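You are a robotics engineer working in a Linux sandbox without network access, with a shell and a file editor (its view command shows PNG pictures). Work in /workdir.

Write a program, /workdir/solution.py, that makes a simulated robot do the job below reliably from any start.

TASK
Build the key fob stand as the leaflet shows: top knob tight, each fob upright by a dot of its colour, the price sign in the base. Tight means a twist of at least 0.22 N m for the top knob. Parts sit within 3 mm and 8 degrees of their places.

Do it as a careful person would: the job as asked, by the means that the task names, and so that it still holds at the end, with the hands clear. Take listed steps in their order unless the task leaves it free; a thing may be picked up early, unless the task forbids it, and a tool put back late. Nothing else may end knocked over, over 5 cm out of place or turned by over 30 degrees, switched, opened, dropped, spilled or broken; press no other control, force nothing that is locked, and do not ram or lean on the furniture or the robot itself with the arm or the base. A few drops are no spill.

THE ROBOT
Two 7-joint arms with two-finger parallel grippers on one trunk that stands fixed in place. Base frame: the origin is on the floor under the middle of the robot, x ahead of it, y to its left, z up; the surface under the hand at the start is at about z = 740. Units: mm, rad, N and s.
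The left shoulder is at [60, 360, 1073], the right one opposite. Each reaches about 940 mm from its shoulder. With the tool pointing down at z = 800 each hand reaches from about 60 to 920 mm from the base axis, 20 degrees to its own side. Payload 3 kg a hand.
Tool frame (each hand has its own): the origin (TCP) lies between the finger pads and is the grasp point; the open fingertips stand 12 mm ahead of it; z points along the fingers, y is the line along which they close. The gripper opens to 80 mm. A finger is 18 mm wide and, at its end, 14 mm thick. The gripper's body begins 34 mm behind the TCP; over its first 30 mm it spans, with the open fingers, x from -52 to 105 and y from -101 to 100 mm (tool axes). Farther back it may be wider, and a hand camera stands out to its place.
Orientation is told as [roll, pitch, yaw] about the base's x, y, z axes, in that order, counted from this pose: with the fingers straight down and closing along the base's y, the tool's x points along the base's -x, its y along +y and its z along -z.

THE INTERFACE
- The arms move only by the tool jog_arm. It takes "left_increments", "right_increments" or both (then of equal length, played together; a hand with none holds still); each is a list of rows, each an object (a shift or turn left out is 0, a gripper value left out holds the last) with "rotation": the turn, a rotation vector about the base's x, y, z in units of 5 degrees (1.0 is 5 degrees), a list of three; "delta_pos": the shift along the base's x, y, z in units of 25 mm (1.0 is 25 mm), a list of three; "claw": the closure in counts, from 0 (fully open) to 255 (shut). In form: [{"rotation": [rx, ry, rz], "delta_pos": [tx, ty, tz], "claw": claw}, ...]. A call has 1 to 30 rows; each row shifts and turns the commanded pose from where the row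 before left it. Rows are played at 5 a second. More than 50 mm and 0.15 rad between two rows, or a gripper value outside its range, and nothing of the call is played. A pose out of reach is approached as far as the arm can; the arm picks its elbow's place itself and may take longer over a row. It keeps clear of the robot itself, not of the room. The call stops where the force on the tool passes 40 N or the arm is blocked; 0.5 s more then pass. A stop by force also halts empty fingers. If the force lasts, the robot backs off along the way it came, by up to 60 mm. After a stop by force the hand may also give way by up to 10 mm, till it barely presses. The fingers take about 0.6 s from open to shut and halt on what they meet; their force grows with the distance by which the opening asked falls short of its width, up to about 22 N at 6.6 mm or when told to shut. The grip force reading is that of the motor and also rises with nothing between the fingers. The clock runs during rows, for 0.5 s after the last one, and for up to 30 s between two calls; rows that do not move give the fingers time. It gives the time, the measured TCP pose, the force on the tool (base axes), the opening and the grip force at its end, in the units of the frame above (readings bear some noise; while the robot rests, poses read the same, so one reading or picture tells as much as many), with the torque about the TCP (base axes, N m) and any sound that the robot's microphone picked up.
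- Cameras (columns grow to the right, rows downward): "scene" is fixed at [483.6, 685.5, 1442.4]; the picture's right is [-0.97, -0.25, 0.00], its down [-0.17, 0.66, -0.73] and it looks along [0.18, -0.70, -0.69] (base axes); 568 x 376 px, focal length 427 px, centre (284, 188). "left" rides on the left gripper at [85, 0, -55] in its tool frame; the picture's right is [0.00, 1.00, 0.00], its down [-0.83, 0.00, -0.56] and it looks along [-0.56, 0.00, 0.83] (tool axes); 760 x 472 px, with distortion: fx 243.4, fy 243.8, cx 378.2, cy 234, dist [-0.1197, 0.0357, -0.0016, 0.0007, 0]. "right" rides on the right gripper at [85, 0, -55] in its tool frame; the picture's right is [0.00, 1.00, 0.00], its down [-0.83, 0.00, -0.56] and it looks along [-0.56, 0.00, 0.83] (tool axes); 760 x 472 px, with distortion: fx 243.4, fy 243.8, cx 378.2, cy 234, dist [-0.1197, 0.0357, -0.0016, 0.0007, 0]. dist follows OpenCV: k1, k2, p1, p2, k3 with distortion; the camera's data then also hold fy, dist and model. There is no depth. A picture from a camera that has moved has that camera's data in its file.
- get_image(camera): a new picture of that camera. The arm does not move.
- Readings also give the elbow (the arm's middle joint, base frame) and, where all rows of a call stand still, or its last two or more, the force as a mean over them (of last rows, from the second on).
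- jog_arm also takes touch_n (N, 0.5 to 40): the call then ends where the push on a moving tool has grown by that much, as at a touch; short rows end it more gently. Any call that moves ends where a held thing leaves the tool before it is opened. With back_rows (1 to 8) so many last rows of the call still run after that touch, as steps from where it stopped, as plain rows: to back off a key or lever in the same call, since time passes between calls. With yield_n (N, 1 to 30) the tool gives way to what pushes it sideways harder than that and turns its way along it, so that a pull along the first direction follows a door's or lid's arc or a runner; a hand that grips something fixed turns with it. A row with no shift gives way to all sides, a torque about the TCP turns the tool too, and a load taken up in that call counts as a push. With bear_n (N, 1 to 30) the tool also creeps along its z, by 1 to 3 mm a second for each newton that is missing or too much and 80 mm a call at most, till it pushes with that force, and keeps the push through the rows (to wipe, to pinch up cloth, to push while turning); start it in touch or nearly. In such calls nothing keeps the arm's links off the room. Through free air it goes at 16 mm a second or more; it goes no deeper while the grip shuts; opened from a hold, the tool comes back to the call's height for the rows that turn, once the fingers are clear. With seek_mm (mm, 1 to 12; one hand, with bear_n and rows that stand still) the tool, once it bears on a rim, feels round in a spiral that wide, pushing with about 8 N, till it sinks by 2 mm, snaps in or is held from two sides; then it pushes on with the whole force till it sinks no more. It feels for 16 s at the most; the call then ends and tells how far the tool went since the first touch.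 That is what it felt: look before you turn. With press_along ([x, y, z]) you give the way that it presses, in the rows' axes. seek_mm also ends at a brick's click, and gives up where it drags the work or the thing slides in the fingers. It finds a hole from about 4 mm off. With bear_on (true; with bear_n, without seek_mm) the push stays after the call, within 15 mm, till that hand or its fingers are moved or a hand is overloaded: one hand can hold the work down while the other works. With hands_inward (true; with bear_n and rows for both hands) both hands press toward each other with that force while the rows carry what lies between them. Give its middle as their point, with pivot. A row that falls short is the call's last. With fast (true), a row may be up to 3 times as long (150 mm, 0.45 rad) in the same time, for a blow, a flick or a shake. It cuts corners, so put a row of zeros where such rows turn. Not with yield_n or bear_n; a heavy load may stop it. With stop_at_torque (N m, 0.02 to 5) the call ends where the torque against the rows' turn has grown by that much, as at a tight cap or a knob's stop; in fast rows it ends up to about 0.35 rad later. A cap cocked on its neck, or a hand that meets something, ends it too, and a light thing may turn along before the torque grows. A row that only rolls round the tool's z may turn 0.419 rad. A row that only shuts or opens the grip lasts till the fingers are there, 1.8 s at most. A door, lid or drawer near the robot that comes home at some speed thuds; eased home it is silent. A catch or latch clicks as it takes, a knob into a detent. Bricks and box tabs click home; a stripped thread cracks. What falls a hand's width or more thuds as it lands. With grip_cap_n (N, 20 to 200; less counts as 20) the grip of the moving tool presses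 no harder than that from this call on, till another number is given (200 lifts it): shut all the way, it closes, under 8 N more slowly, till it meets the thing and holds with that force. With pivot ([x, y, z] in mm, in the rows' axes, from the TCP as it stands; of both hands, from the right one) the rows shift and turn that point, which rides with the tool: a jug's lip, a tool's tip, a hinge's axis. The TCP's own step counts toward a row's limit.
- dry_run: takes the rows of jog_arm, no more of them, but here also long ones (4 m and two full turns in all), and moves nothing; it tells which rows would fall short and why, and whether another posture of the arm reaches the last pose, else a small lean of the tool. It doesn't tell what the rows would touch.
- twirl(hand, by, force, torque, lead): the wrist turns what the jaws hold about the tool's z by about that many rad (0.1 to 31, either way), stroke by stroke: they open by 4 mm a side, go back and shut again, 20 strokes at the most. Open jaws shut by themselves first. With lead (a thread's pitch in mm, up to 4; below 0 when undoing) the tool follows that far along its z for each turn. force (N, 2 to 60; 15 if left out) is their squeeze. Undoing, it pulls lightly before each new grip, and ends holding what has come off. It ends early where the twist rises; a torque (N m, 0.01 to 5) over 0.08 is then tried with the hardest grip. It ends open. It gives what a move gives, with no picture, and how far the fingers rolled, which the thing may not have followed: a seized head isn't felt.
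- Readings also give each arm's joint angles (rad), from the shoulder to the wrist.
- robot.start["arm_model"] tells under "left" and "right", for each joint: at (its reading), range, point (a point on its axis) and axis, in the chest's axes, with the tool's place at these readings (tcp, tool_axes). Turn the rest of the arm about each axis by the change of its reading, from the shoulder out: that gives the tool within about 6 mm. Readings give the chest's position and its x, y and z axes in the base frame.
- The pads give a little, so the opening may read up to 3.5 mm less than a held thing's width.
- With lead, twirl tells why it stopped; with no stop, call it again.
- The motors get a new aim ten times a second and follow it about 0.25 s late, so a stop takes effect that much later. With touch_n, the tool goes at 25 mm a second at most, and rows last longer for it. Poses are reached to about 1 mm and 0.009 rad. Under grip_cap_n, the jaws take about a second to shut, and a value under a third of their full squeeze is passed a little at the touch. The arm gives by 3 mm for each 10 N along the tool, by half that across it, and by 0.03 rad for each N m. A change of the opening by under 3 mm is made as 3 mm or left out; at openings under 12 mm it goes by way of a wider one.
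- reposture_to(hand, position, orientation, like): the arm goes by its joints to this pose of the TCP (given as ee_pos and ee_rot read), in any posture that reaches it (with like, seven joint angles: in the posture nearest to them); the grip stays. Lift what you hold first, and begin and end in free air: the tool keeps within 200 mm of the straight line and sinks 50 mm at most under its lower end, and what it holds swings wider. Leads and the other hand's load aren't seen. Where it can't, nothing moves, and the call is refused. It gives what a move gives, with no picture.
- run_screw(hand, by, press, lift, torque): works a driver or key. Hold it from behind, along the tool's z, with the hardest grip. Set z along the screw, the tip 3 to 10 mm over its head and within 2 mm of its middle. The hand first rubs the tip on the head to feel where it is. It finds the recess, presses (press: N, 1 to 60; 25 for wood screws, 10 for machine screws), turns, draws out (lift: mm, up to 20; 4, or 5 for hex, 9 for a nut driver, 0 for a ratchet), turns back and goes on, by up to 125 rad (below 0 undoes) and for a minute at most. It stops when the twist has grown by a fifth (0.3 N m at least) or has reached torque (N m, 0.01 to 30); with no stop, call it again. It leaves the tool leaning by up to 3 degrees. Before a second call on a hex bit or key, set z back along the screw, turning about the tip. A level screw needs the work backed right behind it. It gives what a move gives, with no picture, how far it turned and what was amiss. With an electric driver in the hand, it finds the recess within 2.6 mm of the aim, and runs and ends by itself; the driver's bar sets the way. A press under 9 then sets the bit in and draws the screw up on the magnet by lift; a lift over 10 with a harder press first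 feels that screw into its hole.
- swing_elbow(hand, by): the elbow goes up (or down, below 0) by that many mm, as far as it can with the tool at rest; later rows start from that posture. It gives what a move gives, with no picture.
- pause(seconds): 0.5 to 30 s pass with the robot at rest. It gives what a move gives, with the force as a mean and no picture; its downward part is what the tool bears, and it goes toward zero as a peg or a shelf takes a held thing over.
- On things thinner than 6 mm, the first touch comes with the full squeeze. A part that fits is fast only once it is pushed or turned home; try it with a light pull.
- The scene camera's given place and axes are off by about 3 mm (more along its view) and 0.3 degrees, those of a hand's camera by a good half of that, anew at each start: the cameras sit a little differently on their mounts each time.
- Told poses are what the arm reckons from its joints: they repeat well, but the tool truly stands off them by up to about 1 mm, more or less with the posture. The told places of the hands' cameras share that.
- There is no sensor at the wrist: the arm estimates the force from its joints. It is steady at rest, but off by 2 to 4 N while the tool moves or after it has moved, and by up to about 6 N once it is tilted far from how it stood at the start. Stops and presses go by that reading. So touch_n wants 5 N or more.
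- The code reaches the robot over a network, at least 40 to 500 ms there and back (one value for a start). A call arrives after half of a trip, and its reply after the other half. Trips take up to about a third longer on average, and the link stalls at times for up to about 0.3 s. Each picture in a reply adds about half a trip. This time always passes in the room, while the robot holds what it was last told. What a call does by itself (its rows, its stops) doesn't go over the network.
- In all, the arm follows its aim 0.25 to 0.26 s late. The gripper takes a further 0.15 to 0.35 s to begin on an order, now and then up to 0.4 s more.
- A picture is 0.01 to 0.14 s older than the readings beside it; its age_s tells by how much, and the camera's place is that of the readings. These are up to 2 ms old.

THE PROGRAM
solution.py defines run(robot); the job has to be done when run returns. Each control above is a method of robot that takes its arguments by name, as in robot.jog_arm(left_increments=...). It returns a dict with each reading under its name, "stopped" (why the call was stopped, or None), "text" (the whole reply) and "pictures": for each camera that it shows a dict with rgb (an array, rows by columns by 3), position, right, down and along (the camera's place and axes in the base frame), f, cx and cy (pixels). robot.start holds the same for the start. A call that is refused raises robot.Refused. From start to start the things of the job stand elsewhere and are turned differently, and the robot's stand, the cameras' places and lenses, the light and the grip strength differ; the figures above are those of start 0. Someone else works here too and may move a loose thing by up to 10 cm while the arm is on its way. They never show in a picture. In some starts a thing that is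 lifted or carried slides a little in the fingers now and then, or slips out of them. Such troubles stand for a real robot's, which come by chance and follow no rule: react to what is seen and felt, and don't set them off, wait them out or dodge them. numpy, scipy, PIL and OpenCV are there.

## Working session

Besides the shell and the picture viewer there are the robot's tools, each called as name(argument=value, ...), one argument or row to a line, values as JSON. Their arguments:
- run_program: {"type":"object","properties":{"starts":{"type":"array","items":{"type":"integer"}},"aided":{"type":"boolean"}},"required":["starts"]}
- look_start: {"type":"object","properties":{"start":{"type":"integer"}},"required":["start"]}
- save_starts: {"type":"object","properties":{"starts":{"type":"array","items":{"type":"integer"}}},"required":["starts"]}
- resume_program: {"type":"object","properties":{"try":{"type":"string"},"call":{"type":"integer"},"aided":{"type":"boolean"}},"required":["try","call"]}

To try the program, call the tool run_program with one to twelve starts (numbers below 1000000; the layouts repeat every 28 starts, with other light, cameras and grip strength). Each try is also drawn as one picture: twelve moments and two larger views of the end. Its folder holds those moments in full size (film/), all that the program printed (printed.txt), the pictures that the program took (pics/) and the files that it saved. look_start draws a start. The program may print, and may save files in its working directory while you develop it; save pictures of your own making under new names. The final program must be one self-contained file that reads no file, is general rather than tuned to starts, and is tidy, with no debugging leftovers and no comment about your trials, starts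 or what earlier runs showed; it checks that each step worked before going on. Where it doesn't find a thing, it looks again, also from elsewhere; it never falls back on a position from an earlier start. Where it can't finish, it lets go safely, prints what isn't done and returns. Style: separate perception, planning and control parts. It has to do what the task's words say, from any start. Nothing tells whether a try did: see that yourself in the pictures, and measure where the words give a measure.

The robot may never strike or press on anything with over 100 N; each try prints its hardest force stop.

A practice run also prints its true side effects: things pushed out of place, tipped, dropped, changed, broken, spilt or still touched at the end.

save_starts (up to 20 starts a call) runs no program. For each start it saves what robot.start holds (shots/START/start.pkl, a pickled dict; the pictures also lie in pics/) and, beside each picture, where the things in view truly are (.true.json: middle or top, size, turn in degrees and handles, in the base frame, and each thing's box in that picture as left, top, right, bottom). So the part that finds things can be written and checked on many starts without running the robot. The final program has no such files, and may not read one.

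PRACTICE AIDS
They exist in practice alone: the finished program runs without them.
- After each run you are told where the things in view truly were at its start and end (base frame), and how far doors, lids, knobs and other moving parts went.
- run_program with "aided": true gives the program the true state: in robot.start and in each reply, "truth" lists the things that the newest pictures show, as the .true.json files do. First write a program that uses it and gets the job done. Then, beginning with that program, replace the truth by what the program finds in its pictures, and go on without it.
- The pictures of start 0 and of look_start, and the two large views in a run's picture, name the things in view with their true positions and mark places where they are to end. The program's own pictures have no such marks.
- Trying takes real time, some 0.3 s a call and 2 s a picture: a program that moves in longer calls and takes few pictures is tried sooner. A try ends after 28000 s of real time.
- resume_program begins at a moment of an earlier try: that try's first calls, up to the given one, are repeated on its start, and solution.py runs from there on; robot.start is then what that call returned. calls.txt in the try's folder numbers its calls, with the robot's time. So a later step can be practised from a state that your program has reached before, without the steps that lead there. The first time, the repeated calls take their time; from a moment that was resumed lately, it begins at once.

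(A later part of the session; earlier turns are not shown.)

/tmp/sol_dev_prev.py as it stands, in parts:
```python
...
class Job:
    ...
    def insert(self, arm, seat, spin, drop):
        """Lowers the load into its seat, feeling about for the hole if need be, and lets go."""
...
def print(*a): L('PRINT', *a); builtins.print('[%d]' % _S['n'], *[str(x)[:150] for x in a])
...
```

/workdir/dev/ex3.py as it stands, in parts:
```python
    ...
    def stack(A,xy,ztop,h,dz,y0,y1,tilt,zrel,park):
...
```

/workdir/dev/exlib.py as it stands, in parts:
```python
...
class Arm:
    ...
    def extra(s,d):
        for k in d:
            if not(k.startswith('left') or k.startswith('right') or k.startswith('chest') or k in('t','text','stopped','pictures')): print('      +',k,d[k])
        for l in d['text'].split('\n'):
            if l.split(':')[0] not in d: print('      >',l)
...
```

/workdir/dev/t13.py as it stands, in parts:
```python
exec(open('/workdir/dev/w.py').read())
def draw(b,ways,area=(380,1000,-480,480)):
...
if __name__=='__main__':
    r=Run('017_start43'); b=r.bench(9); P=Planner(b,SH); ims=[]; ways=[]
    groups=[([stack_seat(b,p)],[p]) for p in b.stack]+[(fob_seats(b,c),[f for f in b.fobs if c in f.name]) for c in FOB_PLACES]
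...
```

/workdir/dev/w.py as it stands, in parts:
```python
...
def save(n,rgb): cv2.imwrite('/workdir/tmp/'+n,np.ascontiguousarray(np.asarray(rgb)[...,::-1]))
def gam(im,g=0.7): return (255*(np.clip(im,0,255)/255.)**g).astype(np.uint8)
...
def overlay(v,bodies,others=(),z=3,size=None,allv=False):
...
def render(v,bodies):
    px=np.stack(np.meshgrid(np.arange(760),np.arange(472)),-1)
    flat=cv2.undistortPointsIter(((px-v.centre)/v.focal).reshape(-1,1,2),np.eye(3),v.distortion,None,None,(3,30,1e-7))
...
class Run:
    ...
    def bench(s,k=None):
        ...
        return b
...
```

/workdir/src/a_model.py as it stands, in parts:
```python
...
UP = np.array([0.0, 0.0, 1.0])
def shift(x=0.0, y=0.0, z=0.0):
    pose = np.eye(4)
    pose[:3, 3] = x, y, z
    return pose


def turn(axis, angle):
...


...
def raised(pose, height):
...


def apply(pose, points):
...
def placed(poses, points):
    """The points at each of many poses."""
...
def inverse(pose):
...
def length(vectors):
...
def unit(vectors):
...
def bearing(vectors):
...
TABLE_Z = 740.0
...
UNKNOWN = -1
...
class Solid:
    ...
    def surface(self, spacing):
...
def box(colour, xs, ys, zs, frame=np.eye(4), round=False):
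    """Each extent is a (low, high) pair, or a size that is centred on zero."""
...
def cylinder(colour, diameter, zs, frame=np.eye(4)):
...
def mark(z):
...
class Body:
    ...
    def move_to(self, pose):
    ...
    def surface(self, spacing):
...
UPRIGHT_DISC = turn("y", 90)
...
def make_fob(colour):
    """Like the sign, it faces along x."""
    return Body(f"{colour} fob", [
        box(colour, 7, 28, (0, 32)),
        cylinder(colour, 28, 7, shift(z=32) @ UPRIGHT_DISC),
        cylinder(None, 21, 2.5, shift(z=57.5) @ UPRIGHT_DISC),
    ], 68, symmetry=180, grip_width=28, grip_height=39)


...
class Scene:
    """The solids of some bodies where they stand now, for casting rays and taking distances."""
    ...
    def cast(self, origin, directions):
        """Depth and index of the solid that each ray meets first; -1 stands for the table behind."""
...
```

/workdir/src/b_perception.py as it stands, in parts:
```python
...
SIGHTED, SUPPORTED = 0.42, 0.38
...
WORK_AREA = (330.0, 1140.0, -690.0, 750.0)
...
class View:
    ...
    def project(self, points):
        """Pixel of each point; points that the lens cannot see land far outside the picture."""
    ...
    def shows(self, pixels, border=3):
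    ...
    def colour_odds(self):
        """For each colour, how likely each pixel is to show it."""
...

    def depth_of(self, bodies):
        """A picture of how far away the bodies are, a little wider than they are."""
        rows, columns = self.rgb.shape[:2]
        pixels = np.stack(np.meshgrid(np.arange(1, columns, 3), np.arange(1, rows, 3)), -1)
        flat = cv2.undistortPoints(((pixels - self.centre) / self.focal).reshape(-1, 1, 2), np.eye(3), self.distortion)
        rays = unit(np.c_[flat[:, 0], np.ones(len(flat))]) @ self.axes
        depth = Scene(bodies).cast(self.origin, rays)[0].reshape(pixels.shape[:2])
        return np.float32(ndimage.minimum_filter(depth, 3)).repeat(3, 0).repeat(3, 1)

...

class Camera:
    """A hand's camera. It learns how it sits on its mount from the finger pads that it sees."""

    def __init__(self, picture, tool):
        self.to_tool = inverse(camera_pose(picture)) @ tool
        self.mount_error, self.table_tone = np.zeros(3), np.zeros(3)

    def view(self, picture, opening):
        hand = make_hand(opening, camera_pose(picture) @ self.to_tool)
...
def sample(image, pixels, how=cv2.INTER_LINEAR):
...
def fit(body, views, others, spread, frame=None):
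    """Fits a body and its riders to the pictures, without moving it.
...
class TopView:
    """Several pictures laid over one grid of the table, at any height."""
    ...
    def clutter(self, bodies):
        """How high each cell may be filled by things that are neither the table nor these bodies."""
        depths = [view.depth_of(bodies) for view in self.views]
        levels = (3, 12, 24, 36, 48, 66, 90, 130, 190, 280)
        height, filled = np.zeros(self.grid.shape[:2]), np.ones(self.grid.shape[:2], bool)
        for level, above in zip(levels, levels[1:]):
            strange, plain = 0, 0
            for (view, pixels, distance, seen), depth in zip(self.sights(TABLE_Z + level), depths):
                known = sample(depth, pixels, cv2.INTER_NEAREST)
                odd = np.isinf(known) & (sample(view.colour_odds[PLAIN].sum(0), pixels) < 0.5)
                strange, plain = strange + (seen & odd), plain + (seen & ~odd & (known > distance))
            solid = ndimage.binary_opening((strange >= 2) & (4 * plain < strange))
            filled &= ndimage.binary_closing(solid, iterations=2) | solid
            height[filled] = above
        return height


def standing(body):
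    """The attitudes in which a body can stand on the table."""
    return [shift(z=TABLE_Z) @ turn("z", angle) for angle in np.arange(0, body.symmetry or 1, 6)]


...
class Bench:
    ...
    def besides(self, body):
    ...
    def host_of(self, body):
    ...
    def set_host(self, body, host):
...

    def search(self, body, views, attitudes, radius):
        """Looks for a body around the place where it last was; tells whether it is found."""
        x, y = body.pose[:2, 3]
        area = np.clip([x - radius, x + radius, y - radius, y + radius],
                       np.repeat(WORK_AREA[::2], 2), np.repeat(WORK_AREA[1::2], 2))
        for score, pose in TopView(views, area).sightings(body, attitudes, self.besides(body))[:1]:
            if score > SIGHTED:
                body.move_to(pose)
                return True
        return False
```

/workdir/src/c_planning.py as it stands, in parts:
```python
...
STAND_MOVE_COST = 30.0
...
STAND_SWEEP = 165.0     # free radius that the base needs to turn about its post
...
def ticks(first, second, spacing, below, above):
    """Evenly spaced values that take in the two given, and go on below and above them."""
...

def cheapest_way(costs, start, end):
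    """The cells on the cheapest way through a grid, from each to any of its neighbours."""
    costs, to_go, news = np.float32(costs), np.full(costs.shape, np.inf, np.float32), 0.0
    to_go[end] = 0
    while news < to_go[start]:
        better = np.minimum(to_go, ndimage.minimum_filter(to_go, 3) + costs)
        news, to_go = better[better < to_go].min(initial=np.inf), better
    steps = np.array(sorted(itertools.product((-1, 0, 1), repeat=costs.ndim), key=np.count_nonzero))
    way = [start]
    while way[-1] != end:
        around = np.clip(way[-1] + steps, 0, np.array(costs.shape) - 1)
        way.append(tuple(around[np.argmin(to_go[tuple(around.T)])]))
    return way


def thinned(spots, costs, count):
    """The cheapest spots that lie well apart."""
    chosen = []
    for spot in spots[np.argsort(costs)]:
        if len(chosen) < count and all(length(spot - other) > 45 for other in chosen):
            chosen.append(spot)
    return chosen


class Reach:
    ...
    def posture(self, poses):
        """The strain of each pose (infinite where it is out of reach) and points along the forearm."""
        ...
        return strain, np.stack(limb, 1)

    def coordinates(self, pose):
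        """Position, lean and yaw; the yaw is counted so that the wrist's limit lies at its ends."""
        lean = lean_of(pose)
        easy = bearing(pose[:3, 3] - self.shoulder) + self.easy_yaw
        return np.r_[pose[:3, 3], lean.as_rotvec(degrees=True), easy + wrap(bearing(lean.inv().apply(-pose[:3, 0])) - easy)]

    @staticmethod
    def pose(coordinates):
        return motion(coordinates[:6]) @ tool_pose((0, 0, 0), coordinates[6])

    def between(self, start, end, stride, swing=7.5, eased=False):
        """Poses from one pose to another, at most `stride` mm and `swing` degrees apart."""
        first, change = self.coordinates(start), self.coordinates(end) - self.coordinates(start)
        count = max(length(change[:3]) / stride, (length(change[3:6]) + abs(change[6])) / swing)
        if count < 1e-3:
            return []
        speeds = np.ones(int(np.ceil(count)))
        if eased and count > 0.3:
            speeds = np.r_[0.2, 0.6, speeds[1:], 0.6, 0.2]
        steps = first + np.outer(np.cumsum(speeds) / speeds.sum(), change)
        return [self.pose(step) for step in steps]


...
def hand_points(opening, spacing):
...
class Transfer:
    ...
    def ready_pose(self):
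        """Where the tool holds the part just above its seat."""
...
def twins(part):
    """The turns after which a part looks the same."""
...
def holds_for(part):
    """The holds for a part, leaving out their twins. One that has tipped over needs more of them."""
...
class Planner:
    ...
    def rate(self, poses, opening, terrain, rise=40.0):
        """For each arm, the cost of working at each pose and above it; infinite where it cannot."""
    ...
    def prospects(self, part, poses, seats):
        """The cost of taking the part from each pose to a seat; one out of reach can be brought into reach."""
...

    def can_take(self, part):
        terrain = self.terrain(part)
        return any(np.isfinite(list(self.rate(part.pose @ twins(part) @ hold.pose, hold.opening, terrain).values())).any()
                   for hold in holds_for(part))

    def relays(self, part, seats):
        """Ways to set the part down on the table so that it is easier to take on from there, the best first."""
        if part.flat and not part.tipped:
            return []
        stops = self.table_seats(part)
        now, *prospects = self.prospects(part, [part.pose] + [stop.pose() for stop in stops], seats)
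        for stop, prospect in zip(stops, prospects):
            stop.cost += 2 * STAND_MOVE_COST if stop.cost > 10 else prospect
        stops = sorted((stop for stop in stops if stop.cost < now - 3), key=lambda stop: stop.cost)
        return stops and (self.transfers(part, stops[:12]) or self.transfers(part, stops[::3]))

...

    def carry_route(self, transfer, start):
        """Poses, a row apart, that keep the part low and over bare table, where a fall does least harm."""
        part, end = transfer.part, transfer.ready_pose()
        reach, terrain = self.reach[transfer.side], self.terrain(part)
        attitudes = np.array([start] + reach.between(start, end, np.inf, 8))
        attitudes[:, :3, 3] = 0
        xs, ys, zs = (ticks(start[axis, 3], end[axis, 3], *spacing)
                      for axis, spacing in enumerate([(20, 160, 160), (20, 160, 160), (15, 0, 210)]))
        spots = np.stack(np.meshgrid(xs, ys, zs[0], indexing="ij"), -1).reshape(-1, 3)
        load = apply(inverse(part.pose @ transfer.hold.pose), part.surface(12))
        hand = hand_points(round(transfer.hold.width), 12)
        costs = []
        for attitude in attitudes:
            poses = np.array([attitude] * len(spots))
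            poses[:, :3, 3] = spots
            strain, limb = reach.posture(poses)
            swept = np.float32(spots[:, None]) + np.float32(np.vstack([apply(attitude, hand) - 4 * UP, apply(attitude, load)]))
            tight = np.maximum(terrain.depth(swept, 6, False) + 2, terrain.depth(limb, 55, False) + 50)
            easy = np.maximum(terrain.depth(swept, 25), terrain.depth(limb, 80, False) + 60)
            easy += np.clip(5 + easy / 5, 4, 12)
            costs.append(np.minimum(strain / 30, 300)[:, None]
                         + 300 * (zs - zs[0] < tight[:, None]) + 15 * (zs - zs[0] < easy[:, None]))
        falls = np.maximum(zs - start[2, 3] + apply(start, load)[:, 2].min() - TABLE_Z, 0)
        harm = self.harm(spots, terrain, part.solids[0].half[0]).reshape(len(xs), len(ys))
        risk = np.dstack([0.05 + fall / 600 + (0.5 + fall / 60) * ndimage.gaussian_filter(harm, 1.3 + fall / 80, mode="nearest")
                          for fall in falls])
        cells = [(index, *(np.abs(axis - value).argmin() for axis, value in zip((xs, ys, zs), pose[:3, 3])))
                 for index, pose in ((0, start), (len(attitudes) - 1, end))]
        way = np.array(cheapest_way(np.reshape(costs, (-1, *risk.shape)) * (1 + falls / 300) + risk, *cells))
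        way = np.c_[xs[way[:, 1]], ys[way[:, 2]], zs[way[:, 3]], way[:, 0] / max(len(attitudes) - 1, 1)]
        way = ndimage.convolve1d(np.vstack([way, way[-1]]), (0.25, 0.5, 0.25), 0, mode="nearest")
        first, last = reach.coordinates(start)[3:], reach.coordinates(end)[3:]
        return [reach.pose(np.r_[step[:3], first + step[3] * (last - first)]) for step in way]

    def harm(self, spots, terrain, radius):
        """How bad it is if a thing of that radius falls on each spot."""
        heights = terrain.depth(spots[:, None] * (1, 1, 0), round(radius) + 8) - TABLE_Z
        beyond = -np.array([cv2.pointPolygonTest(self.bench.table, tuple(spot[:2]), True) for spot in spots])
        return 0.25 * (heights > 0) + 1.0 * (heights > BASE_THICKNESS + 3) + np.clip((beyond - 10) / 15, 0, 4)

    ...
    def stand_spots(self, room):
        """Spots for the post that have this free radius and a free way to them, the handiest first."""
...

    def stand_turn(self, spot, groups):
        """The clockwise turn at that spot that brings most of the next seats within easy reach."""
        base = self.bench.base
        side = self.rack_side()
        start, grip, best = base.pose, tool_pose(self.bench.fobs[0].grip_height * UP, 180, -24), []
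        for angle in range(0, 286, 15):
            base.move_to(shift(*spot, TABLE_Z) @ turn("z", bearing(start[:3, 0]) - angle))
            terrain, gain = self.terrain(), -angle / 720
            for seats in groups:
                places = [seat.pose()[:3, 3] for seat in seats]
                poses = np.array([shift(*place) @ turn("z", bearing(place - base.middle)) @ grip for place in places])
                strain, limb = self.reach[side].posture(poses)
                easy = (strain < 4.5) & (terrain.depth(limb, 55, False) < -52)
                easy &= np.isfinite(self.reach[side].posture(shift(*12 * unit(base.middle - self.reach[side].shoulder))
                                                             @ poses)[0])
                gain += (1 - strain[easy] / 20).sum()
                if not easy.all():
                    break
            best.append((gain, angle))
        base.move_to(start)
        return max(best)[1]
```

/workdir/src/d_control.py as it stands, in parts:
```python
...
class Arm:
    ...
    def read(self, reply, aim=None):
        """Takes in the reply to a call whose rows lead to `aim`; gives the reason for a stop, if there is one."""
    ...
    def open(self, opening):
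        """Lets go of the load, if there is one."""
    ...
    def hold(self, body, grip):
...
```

View /workdir/tmp/a.png

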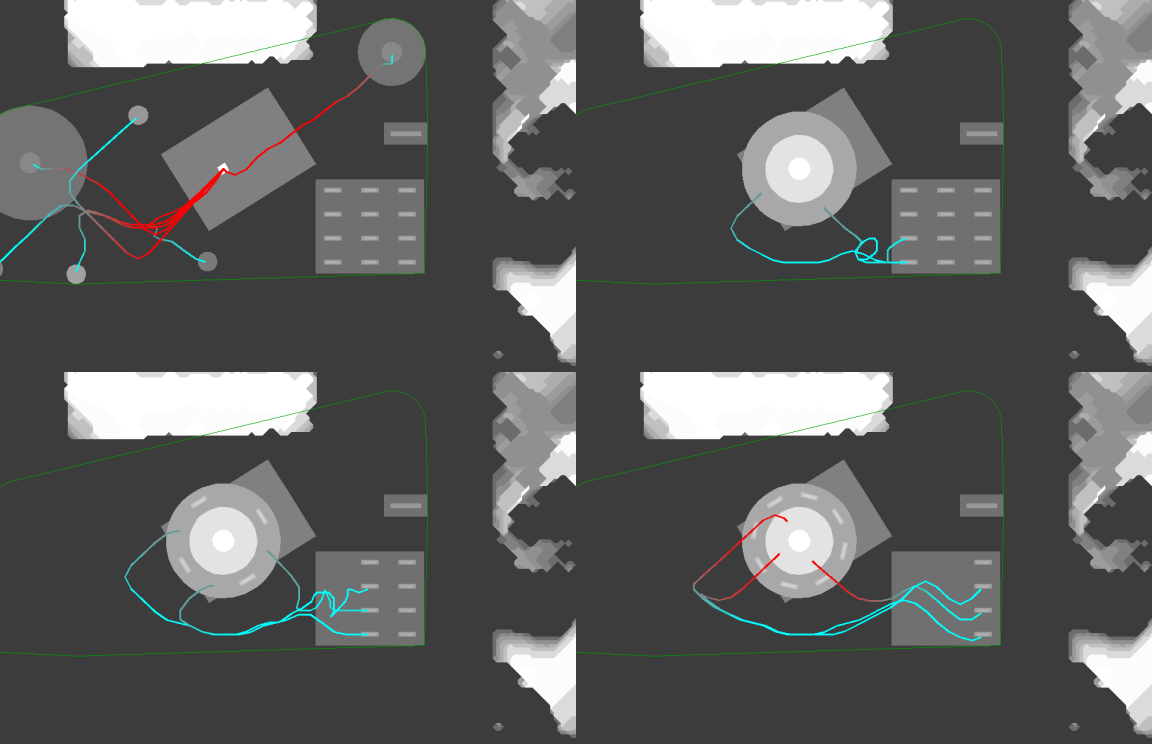

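```bash
cd /workdir && python3 - <<'EOF'
p='/workdir/src/c_planning.py'; s=open(p).read()
old=s[s.index('def cheapest_way('):s.index('def thinned(')]
new='''def cheapest_way(costs, travel_costs, start, end):
    """The cheapest way from cell to cell of a grid; steps along its first two axes cost extra."""
    costs, travel_costs = np.float32(costs), np.float32(travel_costs)
    to_go, news = np.full_like(costs, np.inf), 0.0
    to_go[end] = 0
    while news < to_go[start]:
        in_place = ndimage.minimum_filter(to_go, (1, 1, 3, 3))
        better = costs + np.minimum(in_place, ndimage.minimum_filter(in_place, (3, 3, 1, 1)) + travel_costs)
        news, to_go = better[better < to_go].min(initial=np.inf), np.minimum(to_go, better)
    steps = np.array(sorted(itertools.product((-1, 0, 1), repeat=4), key=np.count_nonzero))
    way = [start]
    while way[-1] != end:
        around = np.clip(way[-1] + steps, 0, np.array(costs.shape) - 1)
        way.append(tuple(around[np.argmin(to_go[tuple(around.T)] + travel_costs[way[-1]] * steps[:, :2].any(1))]))
    return np.array(way)


'''
s=s.replace(old,new)
old=s[s.index('    def carry_route('):s.index('    def harm(')]
new='''    def carry_route(self, transfer, start):
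        """Poses, a row apart, that keep the part low and over bare table, where a fall does least harm."""
        part, reach, terrain = transfer.part, self.reach[transfer.side], self.terrain(transfer.part)
        first, last = reach.coordinates(start), reach.coordinates(transfer.ready_pose())
        xs, ys = (ticks(first[axis], last[axis], 20, 160, 160) for axis in (0, 1))
        zs = ticks(first[2], last[2], 15, 0, 210)
        attitudes = np.linspace(first[3:], last[3:], int(reach.swing(last - first) / 8) + 2)
        spots = np.stack(np.meshgrid(xs, ys, zs[0], indexing="ij"), -1).reshape(-1, 3)
        hand = hand_points(round(transfer.hold.width), 12)
        load = apply(inverse(part.pose @ transfer.hold.pose), part.surface(12))
        costs = []
        for attitude in (reach.pose(np.r_[0, 0, 0, angles]) for angles in attitudes):
            poses = np.array([attitude] * len(spots))
            poses[:, :3, 3] = spots
            strain, limb = reach.posture(poses)
            swept = placed(poses, np.vstack([hand - 4 * attitude[2, :3], load]))
            tight = np.maximum(terrain.depth(swept, 6, False) + 2, terrain.depth(limb, 55, False) + 50)
            easy = np.maximum(terrain.depth(swept, 25), terrain.depth(limb, 80, False) + 60)
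            easy += np.clip(5 + easy / 5, 4, 12)
            costs.append(np.minimum(strain / 30, 300)[:, None]
                         + 300 * (zs - zs[0] < tight[:, None]) + 15 * (zs - zs[0] < easy[:, None]))
        falls = np.maximum(zs - first[2] + apply(start, load)[:, 2].min() - TABLE_Z, 0)
        costs = (np.array(costs) * (1 + falls / 300)).transpose(1, 2, 0).reshape(len(xs), len(ys), len(zs), -1)
        harm = self.harm(spots, terrain, part.solids[0].half[0]).reshape(len(xs), len(ys))
        risk = np.dstack([(0.5 + fall / 60) * (0.1 + ndimage.gaussian_filter(harm, 1.3 + fall / 80, mode="nearest"))
                          for fall in falls])[..., None].repeat(len(attitudes), 3)
        cells = [(*(np.abs(values - value).argmin() for values, value in zip((xs, ys, zs), end)), index)
                 for end, index in ((first, 0), (last, len(attitudes) - 1))]
        # A part that falls while it travels sideways is likelier to tip over; a flat one tips anyway.
        x, y, z, attitude = cheapest_way(costs + risk * (0.7 if part.flat else 0.15),
                                         risk * (0.3 if part.flat else 0.85), *cells).T
        way = np.vstack([np.c_[xs[x], ys[y], zs[z], attitudes[attitude]], last])
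        return [reach.pose(step) for step in ndimage.convolve1d(way, (0.25, 0.5, 0.25), 0, mode="nearest")]

'''
s=s.replace(old,new)
s=s.replace('''        count = max(length(change[:3]) / stride, (length(change[3:6]) + abs(change[6])) / swing)
''','''        count = max(length(change[:3]) / stride, self.swing(change) / swing)
''')
s=s.replace('''    def between(self, start''','''    @staticmethod
    def swing(change):
        return length(change[3:6]) + abs(change[6])

    def between(self, start''')
s=s.replace('''    def stand_turn(self, spot, groups):''','''    def stand_goal(self, part, groups):
        """A pose for the stand at which this part, and most of those after it, can go to their seats; or None."""
        base, start = self.bench.base, self.bench.base.pose
        heading, spots = bearing(start[:3, 0]), self.stand_spots(STAND_SWEEP)
        goals = [(spot, self.stand_turn(spot, groups)) for spot in spots[:1] if not part.tipped]
        goals += [(spot, angle) for spot in spots[:3] for angle in range(0, 286, 40)]
        goals += [(spot, 0) for spot in self.stand_spots(0)]
        best, least = None, self.outlook(part, groups[0]) - 1
        for spot, angle in goals:
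            base.move_to(shift(*spot, TABLE_Z) @ turn("z", heading - angle))
            cost = self.outlook(part, groups[0])
            if cost < least:
                best, least = base.pose, cost
                if cost < STAND_MOVE_COST and not part.tipped:
                    break
        base.move_to(start)
        return best

    def stand_turn(self, spot, groups):''')
old=s[s.index('    def can_take('):s.index('    def relays(')]
new='''    def outlook(self, part, seats):
        """Like the prospect from where the part is, but finite as long as it can be taken at all."""
        terrain, prospect = self.terrain(part), self.prospects(part, [part.pose], seats)[0]
        if np.isfinite(prospect):
            return prospect
        return 3 * STAND_MOVE_COST + min(costs.min() for hold in holds_for(part) for costs in
                                         self.rate(part.pose @ twins(part) @ hold.pose, hold.opening, terrain).values())

'''
s=s.replace(old,new)
open(p,'w').write(s)

p='/workdir/src/b_perception.py'; s=open(p).read()
old=s[s.index('    def depth_of(self'):s.index('class Camera:')]
new='''    def render(self, bodies, colours=()):
        """Pictures of how far away the bodies are, and of where they show each colour; both a little wide."""
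        rows, columns = self.rgb.shape[:2]
        pixels = np.stack(np.meshgrid(np.arange(1, columns + 1, 3), np.arange(1, rows + 1, 3)), -1)
        flat = cv2.undistortPoints(((pixels - self.centre) / self.focal).reshape(-1, 1, 2), np.eye(3), self.distortion)
        scene = Scene(bodies)
        depth, solid = scene.cast(self.origin, unit(np.c_[flat[:, 0], np.ones(len(flat))]) @ self.axes)
        nearness, *shown = (ndimage.maximum_filter(np.float32(layer).reshape(pixels.shape[:2]), 3)
                            .repeat(3, 0).repeat(3, 1)[:rows, :columns]
                            for layer in [-depth] + [scene.colours[solid] == colour for colour in colours])
        return -nearness, shown

    @cached_property
    def behind_hand(self):
        return np.uint8(np.isfinite(self.render([self.hand])[0]))


'''
s=s.replace(old,new).replace("view.depth_of(bodies)","view.render(bodies)[0]")
s=s.replace('''def standing(body):''','''def skin(body):
    """Points spread evenly over a body, counted from its middle, with the way they face and their colours."""
    scene = Scene([replace(body, pose=shift(z=-body.height / 2))])
    size = max(body.height / 2, *body.solids[0].half)
    square = np.mgrid[-size:size:body.solids[0].half[1] / 3.5, -size:size:body.solids[0].half[1] / 3.5].reshape(2, -1).T + 1
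    found = []
    for axis, side in itertools.product(range(3), (-1, 1)):
        normal = side * np.eye(3)[axis]
        rays = unit(np.insert(square, axis, 0, 1) - 1e4 * normal)
        depth, solid = scene.cast(1e4 * normal, rays)
        found += [(1e4 * normal + reach * ray, normal, colour) for reach, ray, colour in zip(depth, rays, scene.colours[solid])
                  if np.isfinite(reach) and colour != UNKNOWN]
    return tuple(map(np.array, zip(*found)))


class Hunt:
    """Looks for a part, in any attitude, where the pictures show colours that nothing else explains."""

    def __init__(self, part, views, others):
        self.part, self.views, self.others = part, views, others
        self.points, self.normals, colours = skin(part)
        self.palette, self.colours = np.unique(colours, return_inverse=True)
        self.layers = []
        for view in views:
            depth, explained = view.render(others + [view.hand], self.palette)
            self.layers.append((view, depth, view.colour_odds[self.palette] * (2 - np.array(explained)) - 1))

    def evidence(self, points, colours):
        """For each picture: from -1 to 1, whether it bears out these colours at the points; and the way to its camera."""
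        for view, depth, gains in self.layers:
            pixels, sight = view.project(points), view.origin - points
            seen = view.shows(pixels)
            columns, rows = np.moveaxis(np.where(seen[..., None], pixels + 0.5, 0).astype(int), -1, 0)
            yield gains[colours, rows, columns] * (seen & (length(sight) < depth[rows, columns] + 4)), unit(sight)

    def scores(self, poses):
        """The area, in all pictures, that bears out each pose of the part's middle; and the whole area."""
        points, normals = placed(poses, self.points), self.normals @ poses[:, :3, :3].transpose(0, 2, 1)
        score, area = 0.0, 0.0
        for gains, sight in self.evidence(points, self.colours):
            facing = np.maximum(np.einsum("npi,npi->np", normals, sight), 0)
            score = score + (facing * np.where(points[..., 2] < TABLE_Z - 3, -1, gains)).sum(1)
            area = area + facing.sum(1)
        return score, area

    def patches(self, area):
        """Points at which the pictures agree on a patch of the part's main colour."""
        levels = TABLE_Z + np.array([5, 12, 20, 30, 42, 54, 66, 82, 100, 125, 150, 175, 205])
        grid = np.stack(np.meshgrid(np.arange(*area[:2], 5), np.arange(*area[2:], 5), levels, indexing="ij"), -1)
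        main = np.searchsorted(self.palette, self.part.solids[0].colour)
        votes = ndimage.gaussian_filter(sum(gains for gains, _ in self.evidence(grid, main)),
                                        (self.part.solids[0].half[1] / 14,) * 2 + (0,))
        peaks = (votes == ndimage.maximum_filter(votes, (13, 13, 5))) & (votes > max(0.4 * votes.max(), 0))
        return grid[peaks][np.argsort(-votes[peaks])[:4]]

    def climb(self, point):
        """The poses near this point that explain most, found by trial from many attitudes."""
        random = np.random.default_rng(0)

        def jolted(poses, distance, angle):
            poses = poses.copy()
            poses[:, :3, 3] += random.normal(0, distance, (len(poses), 3))
            poses[:, :3, :3] @= Rotation.from_rotvec(random.normal(0, angle, (len(poses), 3)), degrees=True).as_matrix()
            return poses

        lying = [turn("y", 90) @ turn("z", roll) for roll in (0, 90)]
        poses = np.array([shift(*point) @ turn("z", heading) @ attitude
                          for heading in range(0, 360, 3) for attitude in (np.eye(4), *lying)])
        poses = np.vstack([jolted(poses, 7, 5), jolted(poses, 7, 30)])
        for count, size in zip(np.geomspace(60, 6, 24).astype(int), np.geomspace(5, 0.5, 24)):
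            poses = poses[np.argsort(-self.scores(poses)[0])[:count]]
            trials = np.array([poses] + [jolted(poses, size, 3 * size) for _ in range(240 // count)])
            best = self.scores(trials.reshape(-1, 4, 4))[0].reshape(-1, count).argmax(0)
            poses = trials[best, np.arange(count)]
        return poses

    def sightings(self, area):
        """Poses that are fitted to the pictures, each with a score from 0 to 1, the best first."""
        part, start, found = self.part, self.part.pose, []
        to_middle = shift(z=part.height / 2)
        for poses in map(self.climb, self.patches(area)):
            score, whole = self.scores(poses)
            poses = poses[score > 0.2 * whole]
            if part.symmetry == 90:
                poses = [pose @ turn("z", angle) for pose in poses[:1] for angle in range(0, 90, 8)]
            for pose in poses:
                part.move_to(pose @ inverse(to_middle))
                pose, support = fit(part, self.views, self.others, (2, 2, 2, 6, 6, 6), shift(*part.middle))
                score, whole = self.scores((pose @ to_middle)[None])
                found.append((float(np.sqrt(max(score[0] / whole[0], 0) * support)), pose))
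        part.move_to(start)
        return sorted(found, key=lambda sighting: -sighting[0])


def squared(part, pose):
    """The pose made exactly upright or lying where it nearly is; a round part gets a level y axis."""
    middle, axes = apply(pose, UP * part.height / 2), pose[:3, :3]
    if not part.symmetry:
        axis = axes[:, 2] * (np.sign(axes[2, 2]) if part.reversible else 1)
        across = unit(np.cross(UP, axis) + (0, 1e-6, 0))
        axes = np.c_[np.cross(across, axis), across, axis]
    steepest = np.argmax(np.abs(axes[2]))
    if abs(axes[2, steepest]) > np.cos(np.radians(1 + 100 / part.solids[0].half[1])):
        axes = Rotation.align_vectors(UP, axes[:, steepest] * np.sign(axes[2, steepest]))[0].as_matrix() @ axes
    pose = shift(*middle)
    pose[:3, :3] = axes
    return pose @ shift(z=-part.height / 2)


def standing(body):''')
old=s[s.index('    def search(self'):]
new='''    def search(self, body, views, around, radius):
        """Looks for a body around a point; tells whether it is found."""
        area = np.clip(np.repeat(around[:2], 2) + np.array([-1, 1, -1, 1]) * radius,
                       np.repeat(WORK_AREA[::2], 2), np.repeat(WORK_AREA[1::2], 2))
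        others, is_part = self.besides(body), body not in (self.base, self.rack, self.holder)
        if is_part:
            sightings = Hunt(body, views, others).sightings(area)
        else:
            sightings = TopView(views, area).sightings(body, standing(body), others)
        if not sightings or sightings[0][0] < SIGHTED:
            return False
        body.move_to(sightings[0][1])
        if is_part:
            self.settle(body)
        return True

    def settle(self, part):
        """Finds out what a part rests on, and squares it up with that."""
        part.move_to(squared(part, part.pose))
        floor, host = TABLE_Z, None
        for other in self.besides(part):
            depth = Scene([other]).cast(part.middle, -UP[None])[0][0]
            if other.symmetry and not other.flat and depth < 30 and part.middle[2] - depth > floor:
                floor, host = part.middle[2] - depth, other
        gap = part.surface(4)[:, 2].min() - floor
        if -4 < gap < 2.5:
            part.move_to(raised(part.pose, -gap))
        self.set_host(part, self.base if length((part.middle - self.base.middle)[:2]) < 8 else host)


'''
s=s.replace(old,new)
open(p,'w').write(s)

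p='/workdir/src/a_model.py'; s=open(p).read()
s=s.replace('''        cylinder(None, 21, 2.5, shift(z=57.5) @ UPRIGHT_DISC),
''','''        cylinder(None, 21, 2.5, shift(z=57.5) @ UPRIGHT_DISC),
        *(cylinder(None, 15, mark(face), shift(z=30) @ UPRIGHT_DISC) for face in (-3.5, 3.5)),
''').replace('''"""Like the sign, it faces along x."""''','''"""Like the sign, it faces along x. It has a ring on top and an emblem on each face."""''')
open(p,'w').write(s)
EOF
cat > dev/t14.py <<'EOF'
exec(open('/workdir/dev/w.py').read())
ims=[]
for run,ks,idx in (('017_start43',[36,37,38],9),('017_start43',[36,37],9),('017_start47',[31,32],7),('017_start47',[34,35,36],7)):
    r=Run(run); b=r.bench(ks[0]); part=b.bodies[idx]; V=[r.view(k) for k in ks]; t0=time.time()
    x,y=part.middle[:2]; h=Hunt(part,V,b.besides(part)); area=(x-230,x+260,y-260,y+260); print(part.name,len(h.points),h.patches(area).tolist())
    S=h.sightings(area); print('%.1fs'%(time.time()-t0))
    for sc,pose in S[:7]: print('  %.2f'%sc,apply(pose,UP*part.height/2),pose[:3,2],pose[2,0].round(2))
    part.move_to(S[0][1]); b.settle(part); print(part.middle,b.host_of(part) and b.host_of(part).name); ims+=[overlay(v,[part],b.bodies,size=280) for v in V[:2]]
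save('a.png',grid(ims,4))
EOF
python3 dev/t14.py
```

```text
red fob 205 [[560.5813606775013, -91.06002294137556, 760.0]]
1.2s
  0.75 [ 569.92 -111.49  754.63] [ 0.44 -0.9  -0.06] -1.0
  0.75 [ 569.69 -111.43  755.96] [ 0.42 -0.91  0.01] -1.0
  0.75 [ 569.72 -111.45  755.77] [ 0.43 -0.9  -0.  ] -1.0
  0.71 [ 569.03 -111.66  758.27] [ 0.4  -0.91  0.1 ] -0.99
  0.57 [560.42 -90.54 758.12] [-0.42  0.9   0.11] 0.96
  0.51 [560.37 -88.8  753.67] [-0.42  0.9   0.09] -0.97
[ 569.92 -111.49  757.57] rack
red fob 205 [[560.5813606775013, -91.06002294137556, 760.0]]
0.8s
  0.64 [ 568.16 -112.08  757.89] [ 0.33 -0.91  0.25] 0.76
  0.63 [ 570.46 -110.14  753.02] [ 0.48 -0.82 -0.33] -0.73
  0.58 [559.77 -90.61 759.42] [-0.52  0.82  0.26] 0.94
  0.54 [559.6  -89.35 755.3 ] [-0.49  0.84  0.22] -0.97
  0.53 [557.83 -89.56 757.91] [-0.54  0.79  0.29] 0.95
  0.47 [559.61 -89.24 756.1 ] [-0.46  0.88  0.11] -0.86
[ 568.16 -112.08  757.89] rack
orange sleeve 354 [[648.6597363747759, 105.11407863735582, 760.0]]
0.9s
  0.62 [648.63 103.1  753.97] [ 1.   -0.06 -0.05] 0.22
  0.62 [648.67 103.16 753.92] [ 1.   -0.06 -0.05] 0.73
  0.61 [648.58 103.11 754.03] [-1.    0.06  0.04] 0.52
  0.61 [648.71 103.13 753.88] [-1.    0.06  0.05] 0.71
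  0.60 [648.6  103.15 754.01] [ 1.   -0.06 -0.05] 0.87
  0.58 [648.79 103.14 753.8 ] [-1.    0.06  0.06] 0.02
[648.63 103.1  755.9 ] None
orange sleeve 354 [[655.5825796878792, 101.95886857743074, 752.0]]
1.4s
  0.68 [647.8  102.97 754.16] [ 1.   -0.07 -0.03] 0.72
  0.66 [647.77 102.95 754.18] [ 1.   -0.07 -0.03] 0.23
  0.66 [647.82 102.97 754.14] [ 1.   -0.07 -0.02] 0.05
  0.66 [647.79 102.94 754.15] [ 1.   -0.07 -0.02] 0.11
  0.65 [647.78 102.97 754.14] [ 1.   -0.07 -0.02] -0.95
  0.65 [647.79 102.94 754.21] [-1.    0.07  0.03] 0.77
[647.8  102.97 755.9 ] None
```

View /workdir/tmp/a.png

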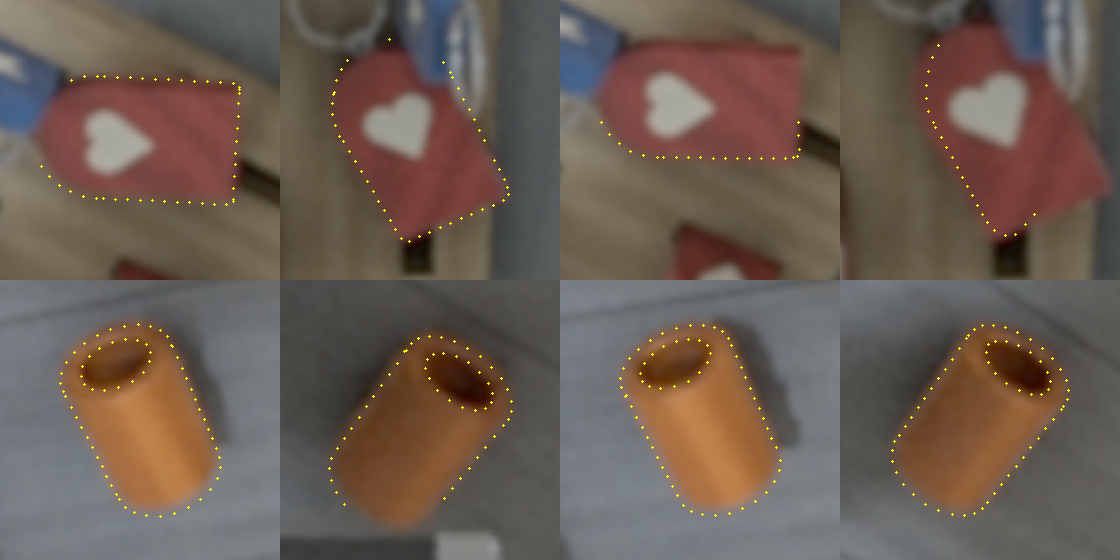

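```bash
cd /workdir && cat > /tmp/t.py <<'EOF'
exec(open('/workdir/dev/w.py').read())
r=Run('017_start43'); b=r.bench(36); part=b.bodies[9]
ks=[36,37,38,39]; V=[r.view(k) for k in ks]
b.search(part,V[:3],part.middle,200); P0=part.pose
for L in (29,30,31,32):
  for W in (27.5,28,28.5):
    part.solids=[box('red',7,W,(0,L)),cylinder('red',W,7,shift(z=L)@UPRIGHT_DISC)]; part.pose=P0
    pose,sup=fit(part,V,b.bodies,(2,2,2,1,1,3)); print(L,W,'%.3f'%sup,apply(pose,UP*34),end=' | ')
  print()
part.pose=pose
ims=[]
for v in V[1:3]:
    g=np.stack(np.meshgrid(np.arange(-5,75,1/7),np.arange(-20,20,1/7)),-1); pts=apply(pose,np.dstack([np.full(g.shape[:2],3.5*np.sign(pose[2,0])),g[...,1],g[...,0]]))
    im=gam(sample(v.rgb,v.project(pts),cv2.INTER_CUBIC),.6); im[:,35::70]=255; ims.append(im)
save('a.png',np.hstack(ims))
q=Run('017_start47'); b=q.bench(31); part=b.bodies[7]; V=[q.view(k) for k in (31,32,33,34,35,36)]; b.search(part,V[:3],part.middle,200); P0=part.pose
for c in (0,1,1.5,2,2.5):
  for D in (31,31.5,32):
    part.solids=[cylinder('orange',D,(c,44-c)),cylinder('orange',D-2*c,(0,44))]+[cylinder("bore", 20.1, mark(z)) for z in (0,44)]; part.pose=P0
    pose,sup=fit(part,V,b.bodies,(2,2,2,2,2,3)); print(c,D,'%.3f'%sup,apply(pose,UP*22),end=' | ')
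  print()
EOF
python3 /tmp/t.py
```

```text
29 27.5 0.600 [ 570.32 -112.5   758.67] | 29 28 0.599 [ 570.54 -112.4   758.37] | 29 28.5 0.534 [ 569.84 -112.05  758.38] | 
30 27.5 0.611 [ 570.27 -111.88  758.21] | 30 28 0.616 [ 570.41 -111.76  757.99] | 30 28.5 0.659 [ 569.85 -111.53  757.82] | 
31 27.5 0.694 [ 569.97 -110.99  757.87] | 31 28 0.674 [ 570.29 -111.06  757.42] | 31 28.5 0.675 [ 570.08 -110.99  757.2 ] | 
32 27.5 0.675 [ 570.03 -110.69  757.34] | 32 28 0.671 [ 570.27 -110.85  756.83] | 32 28.5 0.672 [ 570.47 -110.8   756.42] | 
0 31 0.700 [647.61 103.06 755.02] | 0 31.5 0.746 [647.51 102.88 755.13] | 0 32 0.746 [647.44 102.77 754.87] | 
1 31 0.624 [647.56 103.26 755.48] | 1 31.5 0.686 [647.6  103.01 755.47] | 1 32 0.696 [647.57 102.93 755.27] | 
1.5 31 0.629 [646.74 103.38 756.2 ] | 1.5 31.5 0.645 [646.92 103.15 755.77] | 1.5 32 0.672 [647.65 102.98 755.38] | 
2 31 0.608 [646.82 103.56 756.65] | 2 31.5 0.640 [646.69 103.36 756.18] | 2 32 0.647 [648.16 102.81 755.03] | 
2.5 31 0.593 [646.92 103.77 757.1 ] | 2.5 31.5 0.626 [646.69 103.49 756.48] | 2.5 32 0.638 [646.59 103.29 756.03] | 
```

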